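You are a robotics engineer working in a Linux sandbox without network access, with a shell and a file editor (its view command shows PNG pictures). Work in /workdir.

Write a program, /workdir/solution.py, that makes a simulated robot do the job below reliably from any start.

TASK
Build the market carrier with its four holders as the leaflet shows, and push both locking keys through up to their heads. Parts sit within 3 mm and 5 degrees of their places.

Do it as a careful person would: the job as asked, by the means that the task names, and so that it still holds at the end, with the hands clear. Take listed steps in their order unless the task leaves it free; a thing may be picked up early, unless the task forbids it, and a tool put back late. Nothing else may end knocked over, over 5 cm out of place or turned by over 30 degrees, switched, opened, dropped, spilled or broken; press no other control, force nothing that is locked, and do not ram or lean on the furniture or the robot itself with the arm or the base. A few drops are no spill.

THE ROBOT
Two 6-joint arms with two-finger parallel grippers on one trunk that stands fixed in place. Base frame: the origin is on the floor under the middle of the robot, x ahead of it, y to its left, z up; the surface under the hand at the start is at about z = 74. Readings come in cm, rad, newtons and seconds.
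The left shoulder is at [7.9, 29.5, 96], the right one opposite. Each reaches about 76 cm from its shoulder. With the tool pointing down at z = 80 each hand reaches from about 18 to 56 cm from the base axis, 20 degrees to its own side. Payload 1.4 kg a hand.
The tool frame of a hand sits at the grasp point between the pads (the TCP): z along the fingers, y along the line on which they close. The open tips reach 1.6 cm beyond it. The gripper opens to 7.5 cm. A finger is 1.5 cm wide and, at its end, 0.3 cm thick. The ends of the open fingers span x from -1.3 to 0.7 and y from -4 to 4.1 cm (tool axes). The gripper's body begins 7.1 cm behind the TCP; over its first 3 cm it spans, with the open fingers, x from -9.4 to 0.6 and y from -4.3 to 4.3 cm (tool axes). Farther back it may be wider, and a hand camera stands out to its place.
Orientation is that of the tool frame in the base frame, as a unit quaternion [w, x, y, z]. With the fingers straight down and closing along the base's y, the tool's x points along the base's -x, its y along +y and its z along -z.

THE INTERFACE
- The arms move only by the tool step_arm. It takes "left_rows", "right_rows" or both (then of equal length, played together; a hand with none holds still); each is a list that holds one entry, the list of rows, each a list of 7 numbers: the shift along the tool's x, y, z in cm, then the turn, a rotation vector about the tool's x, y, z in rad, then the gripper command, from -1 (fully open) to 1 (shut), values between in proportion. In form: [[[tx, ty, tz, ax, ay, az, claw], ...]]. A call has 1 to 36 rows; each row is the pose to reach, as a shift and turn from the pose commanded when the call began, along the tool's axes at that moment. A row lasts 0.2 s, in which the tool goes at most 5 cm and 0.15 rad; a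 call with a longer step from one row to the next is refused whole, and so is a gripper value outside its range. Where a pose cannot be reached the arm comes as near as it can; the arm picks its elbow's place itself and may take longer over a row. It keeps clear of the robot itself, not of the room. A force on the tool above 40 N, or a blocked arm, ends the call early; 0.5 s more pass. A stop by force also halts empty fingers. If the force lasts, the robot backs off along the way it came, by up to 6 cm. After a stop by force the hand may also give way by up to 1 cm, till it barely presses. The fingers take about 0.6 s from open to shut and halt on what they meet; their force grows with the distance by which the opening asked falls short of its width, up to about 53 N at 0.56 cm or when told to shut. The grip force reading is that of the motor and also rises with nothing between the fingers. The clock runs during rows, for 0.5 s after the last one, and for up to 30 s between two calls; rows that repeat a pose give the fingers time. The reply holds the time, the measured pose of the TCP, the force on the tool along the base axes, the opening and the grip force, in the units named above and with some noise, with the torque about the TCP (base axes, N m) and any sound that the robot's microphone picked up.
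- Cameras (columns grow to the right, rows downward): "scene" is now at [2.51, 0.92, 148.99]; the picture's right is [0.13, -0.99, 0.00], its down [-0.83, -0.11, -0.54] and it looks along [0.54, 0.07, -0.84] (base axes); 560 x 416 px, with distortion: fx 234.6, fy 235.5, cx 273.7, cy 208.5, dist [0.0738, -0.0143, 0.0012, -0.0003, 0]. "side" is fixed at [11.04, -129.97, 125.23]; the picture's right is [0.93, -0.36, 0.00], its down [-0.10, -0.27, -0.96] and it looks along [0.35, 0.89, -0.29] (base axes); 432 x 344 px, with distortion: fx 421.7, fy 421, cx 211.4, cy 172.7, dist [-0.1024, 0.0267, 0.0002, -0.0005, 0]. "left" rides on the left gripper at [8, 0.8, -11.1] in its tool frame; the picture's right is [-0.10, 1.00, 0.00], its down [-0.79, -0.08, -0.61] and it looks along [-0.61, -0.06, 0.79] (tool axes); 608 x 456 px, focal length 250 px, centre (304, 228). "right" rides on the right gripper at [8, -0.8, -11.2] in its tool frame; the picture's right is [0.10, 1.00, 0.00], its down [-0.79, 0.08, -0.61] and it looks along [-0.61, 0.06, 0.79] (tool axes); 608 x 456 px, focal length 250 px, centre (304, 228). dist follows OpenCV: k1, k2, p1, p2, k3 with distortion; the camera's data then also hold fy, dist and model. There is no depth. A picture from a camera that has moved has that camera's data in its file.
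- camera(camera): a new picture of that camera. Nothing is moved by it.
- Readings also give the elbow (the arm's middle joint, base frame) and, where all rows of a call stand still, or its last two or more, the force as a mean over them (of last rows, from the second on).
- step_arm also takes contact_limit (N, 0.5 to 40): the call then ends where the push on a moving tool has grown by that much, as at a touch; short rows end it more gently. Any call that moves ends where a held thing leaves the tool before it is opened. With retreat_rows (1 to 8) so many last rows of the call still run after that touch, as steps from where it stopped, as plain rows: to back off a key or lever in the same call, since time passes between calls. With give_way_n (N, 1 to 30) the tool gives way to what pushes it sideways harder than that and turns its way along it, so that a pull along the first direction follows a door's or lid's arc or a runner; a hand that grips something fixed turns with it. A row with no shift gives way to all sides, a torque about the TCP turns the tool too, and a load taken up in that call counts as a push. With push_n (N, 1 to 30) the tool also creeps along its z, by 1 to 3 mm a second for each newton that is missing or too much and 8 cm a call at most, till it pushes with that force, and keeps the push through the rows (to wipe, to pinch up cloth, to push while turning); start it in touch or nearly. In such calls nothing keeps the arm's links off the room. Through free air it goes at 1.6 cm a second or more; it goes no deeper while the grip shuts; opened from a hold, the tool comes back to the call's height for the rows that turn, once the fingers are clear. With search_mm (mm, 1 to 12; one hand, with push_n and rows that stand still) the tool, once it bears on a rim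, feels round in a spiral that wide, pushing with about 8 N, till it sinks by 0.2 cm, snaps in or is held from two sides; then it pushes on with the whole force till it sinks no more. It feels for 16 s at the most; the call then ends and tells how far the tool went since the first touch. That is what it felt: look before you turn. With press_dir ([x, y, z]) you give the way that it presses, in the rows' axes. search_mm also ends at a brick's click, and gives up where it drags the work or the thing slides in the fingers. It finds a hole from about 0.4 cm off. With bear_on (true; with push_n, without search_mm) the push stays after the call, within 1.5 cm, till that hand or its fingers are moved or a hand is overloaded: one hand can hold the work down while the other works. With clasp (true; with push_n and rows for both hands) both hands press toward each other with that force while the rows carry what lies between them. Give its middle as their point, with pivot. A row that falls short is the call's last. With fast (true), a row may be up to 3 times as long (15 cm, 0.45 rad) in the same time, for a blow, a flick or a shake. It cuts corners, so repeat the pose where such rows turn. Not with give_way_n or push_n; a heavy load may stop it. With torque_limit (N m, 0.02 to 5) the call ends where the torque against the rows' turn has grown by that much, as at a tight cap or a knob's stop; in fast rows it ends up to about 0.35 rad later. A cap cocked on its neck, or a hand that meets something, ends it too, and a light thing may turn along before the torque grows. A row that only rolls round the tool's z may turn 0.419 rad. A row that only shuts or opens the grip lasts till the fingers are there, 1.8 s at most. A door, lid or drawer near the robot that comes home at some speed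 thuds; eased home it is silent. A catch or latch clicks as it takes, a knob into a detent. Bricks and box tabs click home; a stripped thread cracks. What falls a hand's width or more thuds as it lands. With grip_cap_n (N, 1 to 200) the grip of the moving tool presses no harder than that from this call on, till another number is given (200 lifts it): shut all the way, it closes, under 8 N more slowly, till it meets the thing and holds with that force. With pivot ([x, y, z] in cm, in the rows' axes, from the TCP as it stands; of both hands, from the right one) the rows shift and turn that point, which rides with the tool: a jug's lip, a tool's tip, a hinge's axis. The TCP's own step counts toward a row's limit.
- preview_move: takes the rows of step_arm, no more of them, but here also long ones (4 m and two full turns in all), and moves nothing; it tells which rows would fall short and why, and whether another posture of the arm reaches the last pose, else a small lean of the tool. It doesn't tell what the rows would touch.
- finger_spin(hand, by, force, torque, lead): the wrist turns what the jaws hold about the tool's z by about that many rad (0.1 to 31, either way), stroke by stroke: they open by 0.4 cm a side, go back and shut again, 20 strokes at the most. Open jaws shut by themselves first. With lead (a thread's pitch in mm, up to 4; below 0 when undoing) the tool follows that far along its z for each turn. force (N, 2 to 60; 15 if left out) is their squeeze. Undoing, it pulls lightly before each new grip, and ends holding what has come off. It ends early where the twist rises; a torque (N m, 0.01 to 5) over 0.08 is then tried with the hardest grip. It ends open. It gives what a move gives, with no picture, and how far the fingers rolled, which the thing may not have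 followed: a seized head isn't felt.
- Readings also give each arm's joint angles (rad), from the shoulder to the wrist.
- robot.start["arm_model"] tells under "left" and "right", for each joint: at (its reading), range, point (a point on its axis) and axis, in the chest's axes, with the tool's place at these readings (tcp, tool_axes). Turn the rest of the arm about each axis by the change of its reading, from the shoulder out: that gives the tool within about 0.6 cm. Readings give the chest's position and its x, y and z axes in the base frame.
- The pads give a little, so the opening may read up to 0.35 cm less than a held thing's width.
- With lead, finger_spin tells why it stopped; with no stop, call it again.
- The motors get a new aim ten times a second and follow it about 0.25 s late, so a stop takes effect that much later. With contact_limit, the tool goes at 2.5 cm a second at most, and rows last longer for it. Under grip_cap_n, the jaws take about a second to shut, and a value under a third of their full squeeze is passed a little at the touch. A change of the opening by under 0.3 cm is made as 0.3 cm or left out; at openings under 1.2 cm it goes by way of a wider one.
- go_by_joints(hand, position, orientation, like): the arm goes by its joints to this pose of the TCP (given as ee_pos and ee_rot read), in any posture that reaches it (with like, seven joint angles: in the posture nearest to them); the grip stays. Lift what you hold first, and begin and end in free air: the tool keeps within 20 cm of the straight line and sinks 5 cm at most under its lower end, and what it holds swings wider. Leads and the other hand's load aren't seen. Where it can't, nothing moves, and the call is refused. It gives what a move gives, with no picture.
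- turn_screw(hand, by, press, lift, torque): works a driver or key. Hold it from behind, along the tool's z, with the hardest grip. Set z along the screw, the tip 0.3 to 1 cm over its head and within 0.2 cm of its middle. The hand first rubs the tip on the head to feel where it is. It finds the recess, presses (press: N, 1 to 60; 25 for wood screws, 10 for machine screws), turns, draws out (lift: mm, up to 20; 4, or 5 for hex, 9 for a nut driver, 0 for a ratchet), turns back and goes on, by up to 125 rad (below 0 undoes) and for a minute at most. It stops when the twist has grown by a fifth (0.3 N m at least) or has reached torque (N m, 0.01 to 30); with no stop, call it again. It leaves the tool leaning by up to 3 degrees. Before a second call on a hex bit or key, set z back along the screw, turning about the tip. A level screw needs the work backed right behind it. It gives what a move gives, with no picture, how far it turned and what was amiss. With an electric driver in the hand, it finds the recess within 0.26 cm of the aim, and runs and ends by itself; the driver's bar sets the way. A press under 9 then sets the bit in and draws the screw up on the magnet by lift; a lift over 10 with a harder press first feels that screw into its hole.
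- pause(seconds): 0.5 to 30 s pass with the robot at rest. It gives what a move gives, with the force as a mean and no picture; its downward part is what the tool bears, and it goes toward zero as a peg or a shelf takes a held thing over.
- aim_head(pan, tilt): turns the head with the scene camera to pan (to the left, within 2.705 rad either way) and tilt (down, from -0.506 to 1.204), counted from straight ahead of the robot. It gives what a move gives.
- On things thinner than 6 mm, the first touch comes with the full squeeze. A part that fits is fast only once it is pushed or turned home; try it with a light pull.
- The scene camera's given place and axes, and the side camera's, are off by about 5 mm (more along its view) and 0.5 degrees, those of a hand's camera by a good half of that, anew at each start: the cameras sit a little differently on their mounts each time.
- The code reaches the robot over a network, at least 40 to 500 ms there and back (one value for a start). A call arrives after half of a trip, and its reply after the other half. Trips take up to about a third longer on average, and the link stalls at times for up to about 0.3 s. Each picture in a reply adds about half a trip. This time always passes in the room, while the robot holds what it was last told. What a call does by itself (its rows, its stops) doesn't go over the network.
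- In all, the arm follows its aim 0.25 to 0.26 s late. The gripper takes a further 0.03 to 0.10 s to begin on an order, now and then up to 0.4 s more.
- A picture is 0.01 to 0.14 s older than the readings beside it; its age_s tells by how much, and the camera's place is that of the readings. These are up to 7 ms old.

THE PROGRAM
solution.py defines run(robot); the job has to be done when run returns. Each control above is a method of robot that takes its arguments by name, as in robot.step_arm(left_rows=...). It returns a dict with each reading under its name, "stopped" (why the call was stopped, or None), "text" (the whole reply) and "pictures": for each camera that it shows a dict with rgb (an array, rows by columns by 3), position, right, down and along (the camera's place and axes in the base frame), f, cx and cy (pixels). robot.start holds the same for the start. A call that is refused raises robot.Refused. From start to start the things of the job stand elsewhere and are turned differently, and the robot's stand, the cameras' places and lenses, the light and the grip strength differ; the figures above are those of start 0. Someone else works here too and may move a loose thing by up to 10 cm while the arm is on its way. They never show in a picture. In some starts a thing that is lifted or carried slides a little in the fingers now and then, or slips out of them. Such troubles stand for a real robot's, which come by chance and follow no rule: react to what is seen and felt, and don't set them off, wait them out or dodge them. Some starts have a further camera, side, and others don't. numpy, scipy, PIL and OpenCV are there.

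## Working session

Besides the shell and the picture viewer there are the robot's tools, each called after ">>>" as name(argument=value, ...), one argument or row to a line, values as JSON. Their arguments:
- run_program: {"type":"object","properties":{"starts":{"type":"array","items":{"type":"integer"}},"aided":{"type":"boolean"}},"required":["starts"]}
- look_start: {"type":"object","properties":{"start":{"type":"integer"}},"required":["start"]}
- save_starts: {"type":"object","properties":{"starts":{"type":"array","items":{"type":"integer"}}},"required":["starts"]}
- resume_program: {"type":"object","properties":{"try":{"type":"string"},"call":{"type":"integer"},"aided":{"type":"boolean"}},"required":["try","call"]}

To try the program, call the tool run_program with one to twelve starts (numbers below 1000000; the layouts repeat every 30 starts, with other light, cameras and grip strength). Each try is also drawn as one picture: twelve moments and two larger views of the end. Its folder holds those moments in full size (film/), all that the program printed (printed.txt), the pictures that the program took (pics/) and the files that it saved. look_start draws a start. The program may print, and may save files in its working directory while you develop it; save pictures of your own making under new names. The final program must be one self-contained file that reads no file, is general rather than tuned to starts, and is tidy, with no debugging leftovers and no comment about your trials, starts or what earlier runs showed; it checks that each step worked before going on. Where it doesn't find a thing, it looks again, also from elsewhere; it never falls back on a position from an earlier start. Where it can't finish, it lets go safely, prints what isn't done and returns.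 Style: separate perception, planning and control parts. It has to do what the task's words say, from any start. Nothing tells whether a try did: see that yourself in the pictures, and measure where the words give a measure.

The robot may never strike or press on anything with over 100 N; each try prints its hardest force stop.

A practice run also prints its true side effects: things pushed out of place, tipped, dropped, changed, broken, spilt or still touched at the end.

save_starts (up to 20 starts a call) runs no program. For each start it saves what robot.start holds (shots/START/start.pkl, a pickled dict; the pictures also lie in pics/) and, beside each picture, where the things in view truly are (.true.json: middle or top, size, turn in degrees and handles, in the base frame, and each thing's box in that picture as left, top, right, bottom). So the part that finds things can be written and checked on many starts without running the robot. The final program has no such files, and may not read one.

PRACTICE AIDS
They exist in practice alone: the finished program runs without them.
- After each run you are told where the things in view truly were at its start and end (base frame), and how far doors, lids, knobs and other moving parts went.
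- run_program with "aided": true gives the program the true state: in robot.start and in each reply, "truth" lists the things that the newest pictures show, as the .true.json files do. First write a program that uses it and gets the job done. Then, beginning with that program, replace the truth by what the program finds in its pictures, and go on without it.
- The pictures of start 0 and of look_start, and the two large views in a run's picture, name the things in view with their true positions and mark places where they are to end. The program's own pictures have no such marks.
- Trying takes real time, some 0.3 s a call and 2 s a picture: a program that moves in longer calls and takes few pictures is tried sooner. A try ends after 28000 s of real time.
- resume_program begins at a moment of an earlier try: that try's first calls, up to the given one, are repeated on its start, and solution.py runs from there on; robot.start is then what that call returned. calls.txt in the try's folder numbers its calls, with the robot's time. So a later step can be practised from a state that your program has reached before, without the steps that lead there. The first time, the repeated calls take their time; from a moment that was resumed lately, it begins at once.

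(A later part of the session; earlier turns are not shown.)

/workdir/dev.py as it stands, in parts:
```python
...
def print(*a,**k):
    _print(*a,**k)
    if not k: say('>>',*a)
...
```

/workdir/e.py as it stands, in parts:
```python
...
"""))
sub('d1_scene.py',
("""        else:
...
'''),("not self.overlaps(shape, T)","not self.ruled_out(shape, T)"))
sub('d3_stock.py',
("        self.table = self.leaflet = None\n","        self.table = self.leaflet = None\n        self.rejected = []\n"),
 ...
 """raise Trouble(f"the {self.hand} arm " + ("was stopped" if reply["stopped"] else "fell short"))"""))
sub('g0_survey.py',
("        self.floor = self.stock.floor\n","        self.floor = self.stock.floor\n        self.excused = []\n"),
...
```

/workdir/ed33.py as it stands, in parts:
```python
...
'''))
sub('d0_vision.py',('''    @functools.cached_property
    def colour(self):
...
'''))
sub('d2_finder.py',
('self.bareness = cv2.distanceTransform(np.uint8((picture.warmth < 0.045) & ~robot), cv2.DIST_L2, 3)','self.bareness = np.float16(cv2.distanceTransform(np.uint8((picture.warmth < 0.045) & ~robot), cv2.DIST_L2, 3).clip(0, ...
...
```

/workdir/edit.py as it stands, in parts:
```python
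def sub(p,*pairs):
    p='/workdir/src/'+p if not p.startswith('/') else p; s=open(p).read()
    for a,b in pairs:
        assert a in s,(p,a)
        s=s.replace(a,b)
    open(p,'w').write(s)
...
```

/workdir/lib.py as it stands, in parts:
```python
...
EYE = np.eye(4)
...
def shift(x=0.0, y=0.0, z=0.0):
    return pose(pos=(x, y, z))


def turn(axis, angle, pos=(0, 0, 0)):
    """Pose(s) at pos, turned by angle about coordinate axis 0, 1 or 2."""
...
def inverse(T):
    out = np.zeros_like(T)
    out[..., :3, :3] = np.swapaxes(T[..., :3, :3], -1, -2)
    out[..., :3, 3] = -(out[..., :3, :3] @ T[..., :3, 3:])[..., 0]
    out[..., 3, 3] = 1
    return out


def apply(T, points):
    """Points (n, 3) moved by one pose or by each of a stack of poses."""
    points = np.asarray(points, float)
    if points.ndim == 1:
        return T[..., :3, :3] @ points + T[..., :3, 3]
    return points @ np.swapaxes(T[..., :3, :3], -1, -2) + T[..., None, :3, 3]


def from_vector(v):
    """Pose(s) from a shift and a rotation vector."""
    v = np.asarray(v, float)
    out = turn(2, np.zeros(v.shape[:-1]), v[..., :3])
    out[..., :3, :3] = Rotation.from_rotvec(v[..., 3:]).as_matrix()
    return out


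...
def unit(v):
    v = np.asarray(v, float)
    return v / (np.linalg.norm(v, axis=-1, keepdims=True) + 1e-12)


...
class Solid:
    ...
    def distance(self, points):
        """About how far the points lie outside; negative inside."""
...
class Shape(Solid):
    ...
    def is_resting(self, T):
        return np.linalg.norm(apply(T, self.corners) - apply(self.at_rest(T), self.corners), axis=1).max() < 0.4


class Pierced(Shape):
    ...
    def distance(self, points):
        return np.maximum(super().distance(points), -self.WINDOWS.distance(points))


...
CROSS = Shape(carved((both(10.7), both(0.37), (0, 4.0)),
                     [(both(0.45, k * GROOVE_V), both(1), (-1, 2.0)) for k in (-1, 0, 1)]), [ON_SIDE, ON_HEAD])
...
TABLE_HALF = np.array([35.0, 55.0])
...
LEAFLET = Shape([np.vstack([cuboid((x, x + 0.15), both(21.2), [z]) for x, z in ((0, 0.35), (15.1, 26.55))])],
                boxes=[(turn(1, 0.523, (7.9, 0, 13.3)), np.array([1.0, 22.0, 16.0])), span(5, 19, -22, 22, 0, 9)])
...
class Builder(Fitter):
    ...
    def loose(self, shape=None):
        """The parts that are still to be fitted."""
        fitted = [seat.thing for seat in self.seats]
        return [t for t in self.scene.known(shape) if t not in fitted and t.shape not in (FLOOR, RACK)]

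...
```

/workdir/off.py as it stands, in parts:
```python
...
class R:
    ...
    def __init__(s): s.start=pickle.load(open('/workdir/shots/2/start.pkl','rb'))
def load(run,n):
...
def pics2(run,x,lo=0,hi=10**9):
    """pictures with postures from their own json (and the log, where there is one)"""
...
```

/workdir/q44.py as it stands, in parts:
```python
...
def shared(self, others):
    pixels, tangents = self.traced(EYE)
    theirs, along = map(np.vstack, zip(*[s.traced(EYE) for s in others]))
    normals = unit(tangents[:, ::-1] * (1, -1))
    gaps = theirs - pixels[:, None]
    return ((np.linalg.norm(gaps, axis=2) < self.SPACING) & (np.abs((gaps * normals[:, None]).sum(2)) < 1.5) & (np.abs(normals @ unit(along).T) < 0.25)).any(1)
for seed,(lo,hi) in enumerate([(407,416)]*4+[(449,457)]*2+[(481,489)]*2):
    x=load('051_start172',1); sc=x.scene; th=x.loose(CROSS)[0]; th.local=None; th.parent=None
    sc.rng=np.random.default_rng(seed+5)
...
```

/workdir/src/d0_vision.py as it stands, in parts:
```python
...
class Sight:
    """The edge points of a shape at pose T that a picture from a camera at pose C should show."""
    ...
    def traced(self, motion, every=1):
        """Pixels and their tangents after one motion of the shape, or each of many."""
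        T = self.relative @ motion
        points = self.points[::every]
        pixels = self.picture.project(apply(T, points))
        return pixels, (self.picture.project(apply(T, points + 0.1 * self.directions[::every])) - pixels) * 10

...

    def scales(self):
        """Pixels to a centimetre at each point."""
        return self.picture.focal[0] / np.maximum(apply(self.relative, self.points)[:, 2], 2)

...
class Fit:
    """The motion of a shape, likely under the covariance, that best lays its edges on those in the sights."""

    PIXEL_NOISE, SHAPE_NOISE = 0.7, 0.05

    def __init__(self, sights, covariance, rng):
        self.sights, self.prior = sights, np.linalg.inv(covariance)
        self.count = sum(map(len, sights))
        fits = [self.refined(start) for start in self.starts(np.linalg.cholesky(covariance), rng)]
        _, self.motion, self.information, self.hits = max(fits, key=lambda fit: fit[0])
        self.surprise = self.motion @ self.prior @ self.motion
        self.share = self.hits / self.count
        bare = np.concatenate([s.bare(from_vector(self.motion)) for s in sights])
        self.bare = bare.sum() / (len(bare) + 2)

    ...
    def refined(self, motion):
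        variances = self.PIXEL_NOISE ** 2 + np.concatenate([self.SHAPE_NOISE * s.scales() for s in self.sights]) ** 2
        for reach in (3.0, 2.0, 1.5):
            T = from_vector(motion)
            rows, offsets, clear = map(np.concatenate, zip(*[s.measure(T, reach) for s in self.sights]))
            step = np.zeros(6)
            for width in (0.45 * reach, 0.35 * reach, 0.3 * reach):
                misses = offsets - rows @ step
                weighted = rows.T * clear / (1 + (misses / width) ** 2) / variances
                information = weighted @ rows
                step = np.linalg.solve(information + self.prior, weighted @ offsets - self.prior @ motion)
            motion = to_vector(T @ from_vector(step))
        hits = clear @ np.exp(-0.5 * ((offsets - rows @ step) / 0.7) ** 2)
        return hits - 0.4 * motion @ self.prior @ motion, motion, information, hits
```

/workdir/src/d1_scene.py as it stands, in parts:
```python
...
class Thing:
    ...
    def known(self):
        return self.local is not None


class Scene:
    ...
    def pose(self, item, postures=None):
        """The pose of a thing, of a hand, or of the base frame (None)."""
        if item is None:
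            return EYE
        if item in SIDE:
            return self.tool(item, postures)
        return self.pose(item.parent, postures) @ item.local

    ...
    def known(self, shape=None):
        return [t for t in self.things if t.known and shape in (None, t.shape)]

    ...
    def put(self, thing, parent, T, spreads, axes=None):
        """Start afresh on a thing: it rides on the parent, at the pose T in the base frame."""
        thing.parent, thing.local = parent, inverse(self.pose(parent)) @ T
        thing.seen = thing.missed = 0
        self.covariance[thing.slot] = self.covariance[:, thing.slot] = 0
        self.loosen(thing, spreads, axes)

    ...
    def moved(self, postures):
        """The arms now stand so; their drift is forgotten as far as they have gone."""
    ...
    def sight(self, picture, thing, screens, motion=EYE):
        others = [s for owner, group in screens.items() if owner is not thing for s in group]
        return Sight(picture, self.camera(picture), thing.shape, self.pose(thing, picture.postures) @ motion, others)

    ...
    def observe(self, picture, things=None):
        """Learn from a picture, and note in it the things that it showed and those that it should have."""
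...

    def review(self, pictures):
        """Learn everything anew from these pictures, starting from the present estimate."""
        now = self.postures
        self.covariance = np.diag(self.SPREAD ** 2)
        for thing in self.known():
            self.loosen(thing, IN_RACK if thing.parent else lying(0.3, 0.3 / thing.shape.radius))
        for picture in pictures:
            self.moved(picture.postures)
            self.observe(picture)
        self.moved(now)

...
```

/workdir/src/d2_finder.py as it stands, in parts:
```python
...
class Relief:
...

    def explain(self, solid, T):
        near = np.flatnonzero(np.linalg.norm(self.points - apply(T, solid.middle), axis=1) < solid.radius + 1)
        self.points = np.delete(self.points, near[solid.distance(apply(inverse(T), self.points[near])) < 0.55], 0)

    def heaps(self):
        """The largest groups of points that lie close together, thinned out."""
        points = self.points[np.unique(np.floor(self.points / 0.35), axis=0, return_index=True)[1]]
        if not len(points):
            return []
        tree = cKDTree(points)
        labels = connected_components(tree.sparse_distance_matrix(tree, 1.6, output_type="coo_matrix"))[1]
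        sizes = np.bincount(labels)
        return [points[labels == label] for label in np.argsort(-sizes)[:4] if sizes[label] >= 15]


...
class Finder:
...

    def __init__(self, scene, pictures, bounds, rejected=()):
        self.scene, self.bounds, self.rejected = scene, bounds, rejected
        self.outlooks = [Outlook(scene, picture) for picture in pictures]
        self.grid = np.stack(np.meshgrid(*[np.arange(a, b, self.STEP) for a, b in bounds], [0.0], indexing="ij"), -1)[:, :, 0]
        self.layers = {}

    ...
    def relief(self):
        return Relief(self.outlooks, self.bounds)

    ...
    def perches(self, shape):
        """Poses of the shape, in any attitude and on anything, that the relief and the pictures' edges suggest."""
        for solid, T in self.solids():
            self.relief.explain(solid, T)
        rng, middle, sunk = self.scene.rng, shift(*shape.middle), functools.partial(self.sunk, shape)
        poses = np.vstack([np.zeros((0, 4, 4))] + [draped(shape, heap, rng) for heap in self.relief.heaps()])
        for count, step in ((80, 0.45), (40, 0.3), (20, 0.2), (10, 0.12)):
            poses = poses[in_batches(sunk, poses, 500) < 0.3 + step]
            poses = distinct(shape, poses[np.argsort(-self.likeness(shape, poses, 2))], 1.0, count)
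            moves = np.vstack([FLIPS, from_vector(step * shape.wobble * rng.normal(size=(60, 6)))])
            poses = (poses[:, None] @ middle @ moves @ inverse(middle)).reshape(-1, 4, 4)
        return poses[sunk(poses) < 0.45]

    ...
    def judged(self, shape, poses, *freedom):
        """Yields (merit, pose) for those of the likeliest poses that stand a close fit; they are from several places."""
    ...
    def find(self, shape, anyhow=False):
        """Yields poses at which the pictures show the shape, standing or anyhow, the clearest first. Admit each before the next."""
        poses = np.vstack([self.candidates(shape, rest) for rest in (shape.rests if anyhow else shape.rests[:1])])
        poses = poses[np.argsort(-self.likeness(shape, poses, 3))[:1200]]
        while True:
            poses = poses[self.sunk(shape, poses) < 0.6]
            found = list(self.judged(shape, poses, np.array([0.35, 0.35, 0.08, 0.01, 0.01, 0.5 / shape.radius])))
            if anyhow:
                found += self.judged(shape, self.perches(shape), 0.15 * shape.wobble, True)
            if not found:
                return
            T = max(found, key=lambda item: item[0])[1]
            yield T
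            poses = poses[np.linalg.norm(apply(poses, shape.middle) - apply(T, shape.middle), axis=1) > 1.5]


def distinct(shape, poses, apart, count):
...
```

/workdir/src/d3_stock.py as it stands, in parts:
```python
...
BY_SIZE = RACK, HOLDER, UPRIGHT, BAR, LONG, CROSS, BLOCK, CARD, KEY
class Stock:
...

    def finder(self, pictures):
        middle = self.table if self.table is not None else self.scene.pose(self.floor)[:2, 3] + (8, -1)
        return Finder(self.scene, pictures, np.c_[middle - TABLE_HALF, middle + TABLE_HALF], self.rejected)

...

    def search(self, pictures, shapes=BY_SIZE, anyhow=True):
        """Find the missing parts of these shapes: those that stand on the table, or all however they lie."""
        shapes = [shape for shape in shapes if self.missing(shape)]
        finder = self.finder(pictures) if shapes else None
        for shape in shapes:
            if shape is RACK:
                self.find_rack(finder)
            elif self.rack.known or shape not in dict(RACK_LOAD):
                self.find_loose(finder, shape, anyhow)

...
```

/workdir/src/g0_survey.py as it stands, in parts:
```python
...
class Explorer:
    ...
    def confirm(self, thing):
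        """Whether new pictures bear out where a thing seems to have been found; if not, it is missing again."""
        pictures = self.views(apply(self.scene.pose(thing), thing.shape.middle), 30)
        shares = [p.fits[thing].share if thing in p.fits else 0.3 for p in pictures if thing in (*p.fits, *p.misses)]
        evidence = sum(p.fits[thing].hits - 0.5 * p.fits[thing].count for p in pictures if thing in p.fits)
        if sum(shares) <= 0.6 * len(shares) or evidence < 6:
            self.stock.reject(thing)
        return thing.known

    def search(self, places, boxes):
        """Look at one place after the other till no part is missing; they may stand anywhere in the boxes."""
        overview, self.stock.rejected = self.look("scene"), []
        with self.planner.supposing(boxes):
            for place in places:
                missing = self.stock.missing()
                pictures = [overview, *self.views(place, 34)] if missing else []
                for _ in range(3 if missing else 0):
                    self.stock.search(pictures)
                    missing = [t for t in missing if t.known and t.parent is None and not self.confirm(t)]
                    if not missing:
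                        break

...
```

```bash
cd /workdir && cat > ed41.py <<'E'
from edit import sub
sub('d0_vision.py',
('''    def scales(self):
''','''    def shared(self, motion, others):
        """Which points lie, after the motion, on an edge of the other sights."""
        pixels, tangents = self.traced(motion)
        theirs, along = map(np.vstack, zip(*[sight.traced(EYE) for sight in others]))
        normals, gaps = unit(tangents[:, ::-1] * (1, -1)), theirs - pixels[:, None]
        return ((np.linalg.norm(gaps, axis=2) < self.SPACING) & (np.abs((gaps * normals[:, None]).sum(2)) < 1.5)
                & (np.abs(normals @ unit(along).T) < 0.25)).any(1)

    def scales(self):
'''),
('''    """The motion of a shape, likely under the covariance, that best lays its edges on those in the sights."""
''','''    """The motion of a shape, likely under the covariance, that best lays its edges on those in the sights.

    Marks tell, from 0 to 1, how well each point then meets an edge.
    """
'''),
('''        _, self.motion, self.information, self.hits = max(fits, key=lambda fit: fit[0])
        self.surprise = self.motion @ self.prior @ self.motion
        self.share = self.hits / self.count
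''','''        _, self.motion, self.information, self.marks = max(fits, key=lambda fit: fit[0])
        self.surprise = self.motion @ self.prior @ self.motion
        self.hits, self.share = self.marks.sum(), self.marks.mean()
'''),
('''        hits = clear @ np.exp(-0.5 * ((offsets - rows @ step) / 0.7) ** 2)
        return hits - 0.4 * motion @ self.prior @ motion, motion, information, hits
''','''        marks = clear * np.exp(-0.5 * ((offsets - rows @ step) / 0.7) ** 2)
        return marks.sum() - 0.4 * motion @ self.prior @ motion, motion, information, marks
'''))
sub('d1_scene.py',
('''    def review(self, pictures):
''','''    def own_marks(self, picture, thing):
        """The marks of a thing in a picture, but for those that other things' edges would give without it."""
        fit, screens = picture.fits[thing], [s for owner, group in self.screens(picture).items() if owner is not thing for s in group]
        others = [Sight(picture, picture.pose, t.shape, self.pose(t, picture.postures), screens) for t in self.known() if t is not thing]
        return fit.marks[~fit.sights[0].shared(from_vector(fit.motion), others)]

    def review(self, pictures):
'''))
sub('d2_finder.py',
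('''    def explain(self, solid, T):
        near = np.flatnonzero(np.linalg.norm(self.points - apply(T, solid.middle), axis=1) < solid.radius + 1)
        self.points = np.delete(self.points, near[solid.distance(apply(inverse(T), self.points[near])) < 0.55], 0)

    def heaps(self):
        """The largest groups of points that lie close together, thinned out."""
''','''    def explain(self, solid, T, margin):
        near = np.flatnonzero(np.linalg.norm(self.points - apply(T, solid.middle), axis=1) < solid.radius + margin)
        self.points = np.delete(self.points, near[solid.distance(apply(inverse(T), self.points[near])) < margin], 0)

    def heaps(self, place):
        """The largest groups of points that lie close together, thinned out; those near the place, if any, count more."""
'''),
('''        sizes = np.bincount(labels)
        return [points[labels == label] for label in np.argsort(-sizes)[:4] if sizes[label] >= 15]
''','''        weights = None if place is None else 1 / (1 + (np.linalg.norm(points - place, axis=1) / 18) ** 4)
        sizes = np.bincount(labels)
        return [points[labels == label] for label in np.argsort(-np.bincount(labels, weights)) if sizes[label] >= 15][:4]
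'''),
('''    def __init__(self, scene, pictures, bounds, rejected=()):
        self.scene, self.bounds, self.rejected = scene, bounds, rejected
''','''    def __init__(self, scene, pictures, bounds, rejected=(), place=None):
        self.scene, self.bounds, self.rejected, self.place = scene, bounds, rejected, place
'''),
('''            self.relief.explain(solid, T)
''','''            self.relief.explain(solid, T, 1.5 if solid is LEAFLET else 0.55)
'''),
('''for heap in self.relief.heaps()])''','''for heap in self.relief.heaps(self.place)])'''),
('''            if not found:
                return
            T = max(found, key=lambda item: item[0])[1]
            yield T
''','''            if not found:
                return
            merit, T = max(found, key=lambda item: item[0])
            for spread in () if shape.is_resting(T) or not anyhow else (0.6, 0.6, 0.3):
                merit, T = max([(merit, T), *self.judged(shape, T[None], spread * shape.wobble, True)], key=lambda item: item[0])
            yield T
'''))
sub('d3_stock.py',
('''    def finder(self, pictures):''','''    def finder(self, pictures, place=None):'''),
('''middle + TABLE_HALF], self.rejected)''','''middle + TABLE_HALF], self.rejected, place)'''),
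('''    def search(self, pictures, shapes=BY_SIZE, anyhow=True):
        """Find the missing parts of these shapes: those that stand on the table, or all however they lie."""
''','''    def search(self, pictures, shapes=BY_SIZE, anyhow=True, place=None):
        """Find the missing parts of these shapes, above all near the place: those that stand on the table, or all however they lie."""
'''),
('''self.finder(pictures) if shapes else None''','''self.finder(pictures, place) if shapes else None'''))
sub('g0_survey.py',
('''        if sum(shares) <= 0.6 * len(shares) or evidence < 6:
''','''        own = sum((self.scene.own_marks(p, thing) - 0.53).sum() for p in pictures if thing in p.fits and thing.parent is None)
        if sum(shares) <= 0.6 * len(shares) or evidence < 6 or own < 0:
'''),
('''                    self.stock.search(pictures)
''','''                    self.stock.search(pictures, place=place)
'''))
E
python3 ed41.py && python3 lint.py && cat > q45.py <<'E'
from off import *
import time
def conf(x,th,lo,hi):
    sc=x.scene; ps=pics2('051_start172',x,lo,hi)
    for p in ps: sc.moved(p.postures); sc.observe(p)
    m=[sc.own_marks(p,th) for p in ps if th in p.fits]
    print('    confirm',['%d/%d'%(p.fits[th].hits,p.fits[th].count) if th in p.fits else '-' for p in ps],'own %.2f'%np.concatenate(m+[[]]).mean(),apply(sc.pose(th),th.shape.middle),sc.pose(th)[2,:3])
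for seed,(lo,hi) in enumerate([(407,416)]*5+[(449,457)]*2+[(481,489)]*1+[(0,0)]):
    x=load('051_start172',1); sc=x.scene; th=x.loose(CROSS)[0]; th.local=None; th.parent=None
    sc.rng=np.random.default_rng(seed+5)
    ps=pics2('051_start172',x,lo or 407,hi or 416)
    for p in ps: sc.moved(p.postures); sc.observe(p)
    t=time.time()
    if lo: x.stock.search(ps,place=np.array([47,-22 if lo<420 else -18,78]))
    else:
        T=shift(47.7,-17.6,78.05)@turn(2,-.017)@turn(0,.255)@shift(*-CROSS.middle); sc.put(th,None,T,.2*CROSS.wobble,T@shift(*CROSS.middle))
    print(lo,'%.1fs'%(time.time()-t),th.known and (apply(sc.pose(th),th.shape.middle),sc.pose(th)[2,:3]))
    if th.known: conf(x,th,418,424)
E
python3 q45.py
```

```text
undefined set() set() unused set() long lines 0
407 9.0s (array([ 47.14, -30.73,  77.69]), array([-0.07, -0.03,  1.  ]))
    confirm ['68/88', '70/92', '65/101', '68/71'] own 0.73 [ 47.02 -30.7   77.44] [-0.07 -0.01  1.  ]
407 6.0s (array([ 47.19, -30.68,  77.68]), array([-0.07,  0.  ,  1.  ]))
    confirm ['63/83', '62/99', '88/95', '52/56'] own 0.77 [ 47.15 -30.74  77.64] [-0.07 -0.01  1.  ]
407 5.5s (array([ 47.17, -30.67,  77.68]), array([ 0.07, -0.  ,  1.  ]))
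    confirm ['64/82', '69/93', '69/104', '69/73'] own 0.74 [ 47.02 -30.68  77.4 ] [0.07 0.01 1.  ]
407 5.2s (array([ 47.16, -30.73,  77.69]), array([-0.07, -0.03,  1.  ]))
    confirm ['69/92', '70/95', '68/103', '69/72'] own 0.73 [ 47.04 -30.7   77.45] [-0.07 -0.01  1.  ]
407 5.2s (array([ 47.12, -30.74,  77.69]), array([-0.08, -0.03,  1.  ]))
    confirm ['67/89', '69/90', '91/98', '49/54'] own 0.83 [ 47.14 -30.75  77.64] [-0.07 -0.01  1.  ]
449 4.3s False
449 4.2s False
481 4.6s (array([ 47.33, -30.53,  77.62]), array([-0.07, -0.28,  0.96]))
    confirm ['51/64', '63/84', '57/83', '55/75'] own 0.72 [ 47.07 -31.08  77.24] [-0.14 -0.21  0.97]
0 0.0s (array([ 47.7 , -17.6 ,  78.05]), array([0.  , 0.25, 0.97]))
    confirm ['85/104', '-', '61/75', '104/160'] own 0.34 [ 47.44 -18.49  77.93] [0.   0.29 0.96]
```

```bash
cd /workdir; wc -l src/*.py; cat src/g1_handling.py
```

```text
   124 src/a_geometry.py
   174 src/b_arm.py
   100 src/c0_shape.py
   188 src/c1_kit.py
   242 src/d0_vision.py
   258 src/d1_scene.py
   304 src/d2_finder.py
    87 src/d3_stock.py
   149 src/e0_collision.py
   129 src/e1_grasps.py
   128 src/e1b_seats.py
   497 src/e2_planner.py
   219 src/f0_arm.py
   180 src/g0_survey.py
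   210 src/g1_handling.py
   172 src/g2_fitting.py
   343 src/g3_job.py
  3504 total
# ======================================================================================
# The job: taking parts and setting them down
# ======================================================================================

IN_HAND = np.array([0.15, 0.03, 0.15, 0.02, 0.03, 0.02])
STAND_OFF, EMPTY_GAP = 12.0, 0.04


class Handler(Explorer):
    """Handles one thing at a time; hold tells how, for as long as it is in a hand."""

    hold = None

    def tool_for(self, thing, T):
        return T @ inverse(thing.local)

    def fingers_hold(self, hold):
        """Whether the fingers are as far apart as the thing is wide; if not at once, then when they have come to rest."""
        def as_wide():
            gap = self.arms[hold.hand].gap
            return gap > EMPTY_GAP and abs(gap + 0.13 + hold.narrower - hold.width) < 0.45

        if not as_wide():
            self.rig.note(self.rig.robot.pause(seconds=1.5))
        return as_wide()

    def watch(self, hold, *others):
        """Look at a held thing, which may have slid in the fingers; with these other cameras too.

        Losing sight of it is a mishap only once, so that it can still be put down.
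        """
        thing = hold.thing
        for spreads in (SLIP, 25 * SLIP):
            if not self.fingers_hold(hold):
                raise Trouble(f"the {thing.name} has left the fingers")
            self.scene.loosen(thing, spreads, self.scene.pads(hold.hand))
            pictures = [self.look(camera) for camera in (hold.hand, *others)]
            if hold.unseen or any(thing in p.fits for p in pictures) or not any(thing in p.misses for p in pictures):
                return pictures
        hold.unseen = True
        raise Trouble(f"the {thing.name} can't be seen in the fingers")

    def gripping(self, hold):
        """The tool's pose for a hold. A part that leans in a slot is set upright, so that it doesn't jam there."""
        thing, T = hold.thing, self.scene.pose(hold.thing)
        in_slot = thing.parent is self.stock.rack or (thing.parent is self.floor and thing.shape is LONG)
        return hold.tool(turn(2, np.arctan2(T[1, 0], T[0, 0]), T[:3, 3]) if in_slot else T)

    def come_up(self, hold, short):
        """Take the open hand to where it comes at the thing from, or till so short of that."""
        arm = self.arms[hold.hand]
        arm.opening = hold.gap
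        self.go(hold.hand, arm.model.solve(hold.coming @ self.gripping(hold)), short)

    def close_in(self, hold):
        arm = self.arms[hold.hand]
        for away, rounds in ((hold.coming, 3), (EYE, 2)):
            target = away @ self.gripping(hold)
            arm.glide(target)
            arm.settle(target, apply(target, PAD_MIDDLE), 0.16, rounds=rounds, plumb=0.8)

    def hold_to_plan(self, thing, T, *pictures):
        """Break off if the pictures show things elsewhere, or this one otherwise than at T."""
        if self.heed(*pictures) or separation(T, self.scene.pose(thing))[1] > 1:
            raise Trouble("a thing was not where it had been")

    def reach(self, hold):
        """Bring the open hand round the thing by sight."""
        thing, hand, planned = hold.thing, hold.hand, self.scene.pose(hold.thing)
        self.park_both()
        self.hold_to_plan(thing, planned, self.look("scene"))
        for short in (STAND_OFF, 0.0):
            self.come_up(hold, short)
            if thing.parent is None:
                self.scene.loosen(thing, lying(0.2, 0.2 / thing.shape.radius))
            pictures = self.look(hand), self.look("scene")
            self.hold_to_plan(thing, planned, *pictures)
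            if thing in pictures[0].misses and (thing.missed or not short):
                self.find_again(thing)
                raise Trouble(f"the {thing.name} was not where it had been")
        self.close_in(hold)

    def draw_off(self, hold, gap, way=None):
        """Open the fingers and take them clear of the thing."""
        arm = self.arms[hold.hand]
        arm.set_opening(gap)
        arm.glide((hold.coming if way is None else way) @ arm.tool())

    def grip(self, hold):
        self.reach(hold)
        self.arms[hold.hand].set_opening(0)
        if not self.fingers_hold(hold):
            self.draw_off(hold, hold.gap)
            self.scene.loosen(hold.thing, lying(0.5, 0.5 / hold.thing.shape.radius))
            raise Trouble(f"the fingers missed the {hold.thing.name}")

    def pick(self, hold, lift=LIFT):
        thing, arm, base = hold.thing, self.arms[hold.hand], hold.thing.parent
        self.grip(hold)
        self.scene.put(thing, hold.hand, arm.tool() @ inverse(hold.grasp), IN_HAND, self.scene.pads(hold.hand))
        self.hold = hold
        if thing.shape is KEY and base is self.floor:
            arm.glide(self.tool_for(thing, self.scene.pose(thing) @ shift(-3)), step=0.3)
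        start = arm.tool()
        arm.glide(shift(z=lift) @ start)
        if base is not None and arm.tool()[2, 3] < start[2, 3] + lift - 0.7:
            arm.glide(start, step=0.3)
            self.let_go(hold, base, self.scene.pose(thing), IN_RACK)
            raise Trouble(f"the {thing.name} jams in the {base.name}")
        self.watch(hold)

    def carry(self, hold, target):
        """Bring the held thing to the pose that target() gives. Returns False where it had to look for something instead."""
        for short in (STAND_OFF, 0.0):
            self.go(hold.hand, self.arms[hold.hand].model.solve(self.tool_for(hold.thing, target())), short)
            if self.heed(*self.watch(hold, "scene")):
                self.park(OTHER[hold.hand])
                return False
        return True

    def pass_on(self, first, T, second):
        """Bring the held thing to the pose T, and let the other hand take it over."""
        thing, arm = first.thing, self.arms[second.hand]
        if not self.carry(first, lambda: T):
            raise Trouble("a thing was not where it had been")
        for short in (STAND_OFF, 0.0):
            self.come_up(second, short)
            self.watch(first, second.hand)
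        self.close_in(second)
        arm.set_opening(0)
        gap = opening(first.width, 2 * TAKING_PLAY)
        way = self.planner.retreat(first.hand, thing, self.scene.pose(thing), inverse(thing.local), gap, 0.0, arm.q)
        if way is None or not self.fingers_hold(second):
            self.draw_off(second, second.gap)
            raise Trouble(f"the {thing.name} could not be passed on")
        self.scene.put(thing, second.hand, arm.tool() @ inverse(second.grasp), 2 * IN_HAND, self.scene.pads(second.hand))
        self.hold = second
        self.draw_off(first, gap, way)
        self.watch(second, first.hand)
        self.park(first.hand)

    def let_go(self, hold, parent, T, spreads):
        """Leave the held thing, which stays at about T."""
        thing, arm, gap = hold.thing, self.arms[hold.hand], opening(hold.width, LEAVING_PLAY)
        way = self.planner.retreat(hold.hand, thing, self.scene.pose(thing), inverse(thing.local), gap)
        if way is not None and hold.width < 1:
            gap += self.planner.spare(hold.hand, thing, arm.tool(), way, gap)
        arm.relax()
        self.scene.put(thing, parent, T, spreads, T)
        self.hold = None
        self.draw_off(hold, gap, way)

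    def set_down(self, hold, spot):
        if not self.carry(hold, lambda: shift(z=LIFT) @ spot):
            raise Trouble("a thing was not where it had been")
        self.lower(hold, spot)

    def skim(self, hold):
        """The grip through the window is weak, so a far holder is first taken nearer just over the table. Returns whether it was."""
        needed = hold.width == WINDOW_PINCH and self.gripping(hold)[0, 3] > 58
        spot = self.planner.nearer(hold) if needed else None
        if spot is not None:
            self.pick(hold, 0.5)
            self.lower(hold, spot)
        return spot is not None

    def lower(self, hold, spot):
        """Take the held thing straight to a spot on the table, and leave it there."""
        thing, arm = hold.thing, self.arms[hold.hand]
        above = self.tool_for(thing, shift(z=0.5) @ spot)
        arm.glide(above)
        arm.settle(above, spot[:3, 3], 0.1, thing.shape.radius, 3)
        arm.glide(shift(z=-0.7) @ above, step=0.3)
        self.let_go(hold, None, spot, np.full(6, 0.02) + lying(0.2, 0.03))
        if thing in self.look(hold.hand).misses:
            self.find_again(thing)

    def push(self, hold, way):
        """Shift the hand, and the thing with it over the table."""
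        arm = self.arms[hold.hand]
        tools = lines([arm.tool(), way @ arm.tool()], 0.4)
        friction = 0.5 * hold.thing.shape.weight
        arm.bear(tools, tools[:, :3, 3], np.outer(np.minimum(np.arange(len(tools)), friction), unit(way[:3, 3])))

    def shove(self, hold, way):
        """Shove a thing along the way with the shut fingers, and see where it has got to."""
        arm = self.arms[hold.hand]
        self.reach(hold)
        self.push(hold, shift(*way))
        arm.glide(*(away @ shift(*-0.5 * unit(way)) @ arm.tool() for away in (EYE, hold.coming)), step=0.3)
        self.find_again(hold.thing)

    def slide_floor(self, goal):
        """Pinch the floor between a socket and its edge, and draw it over the table."""
        floor, here = self.floor, self.scene.pose(self.floor)
        costs = {hand: self.planner.rate(hand, floor, blend(here, goal, np.linspace(0, 1, 4)), TAKING_PLAY)[None] for hand in SIDE}
        hold = self.planner.hold(floor, costs, [goal])
        if hold is None:
            raise Trouble("no way to draw the carrier floor nearer")
        self.grip(hold)
        arm = self.arms[hold.hand]
        start = arm.tool()
        try:
            self.push(hold, goal @ inverse(here))
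        finally:
            arm.relax()
            self.scene.put(floor, None, FLOOR.at_rest(arm.tool() @ inverse(start) @ self.scene.pose(floor)), lying(0.3, 0.03))
            self.draw_off(hold, hold.gap)
        if floor not in self.look(hold.hand).fits:
            self.find_again(floor)
```

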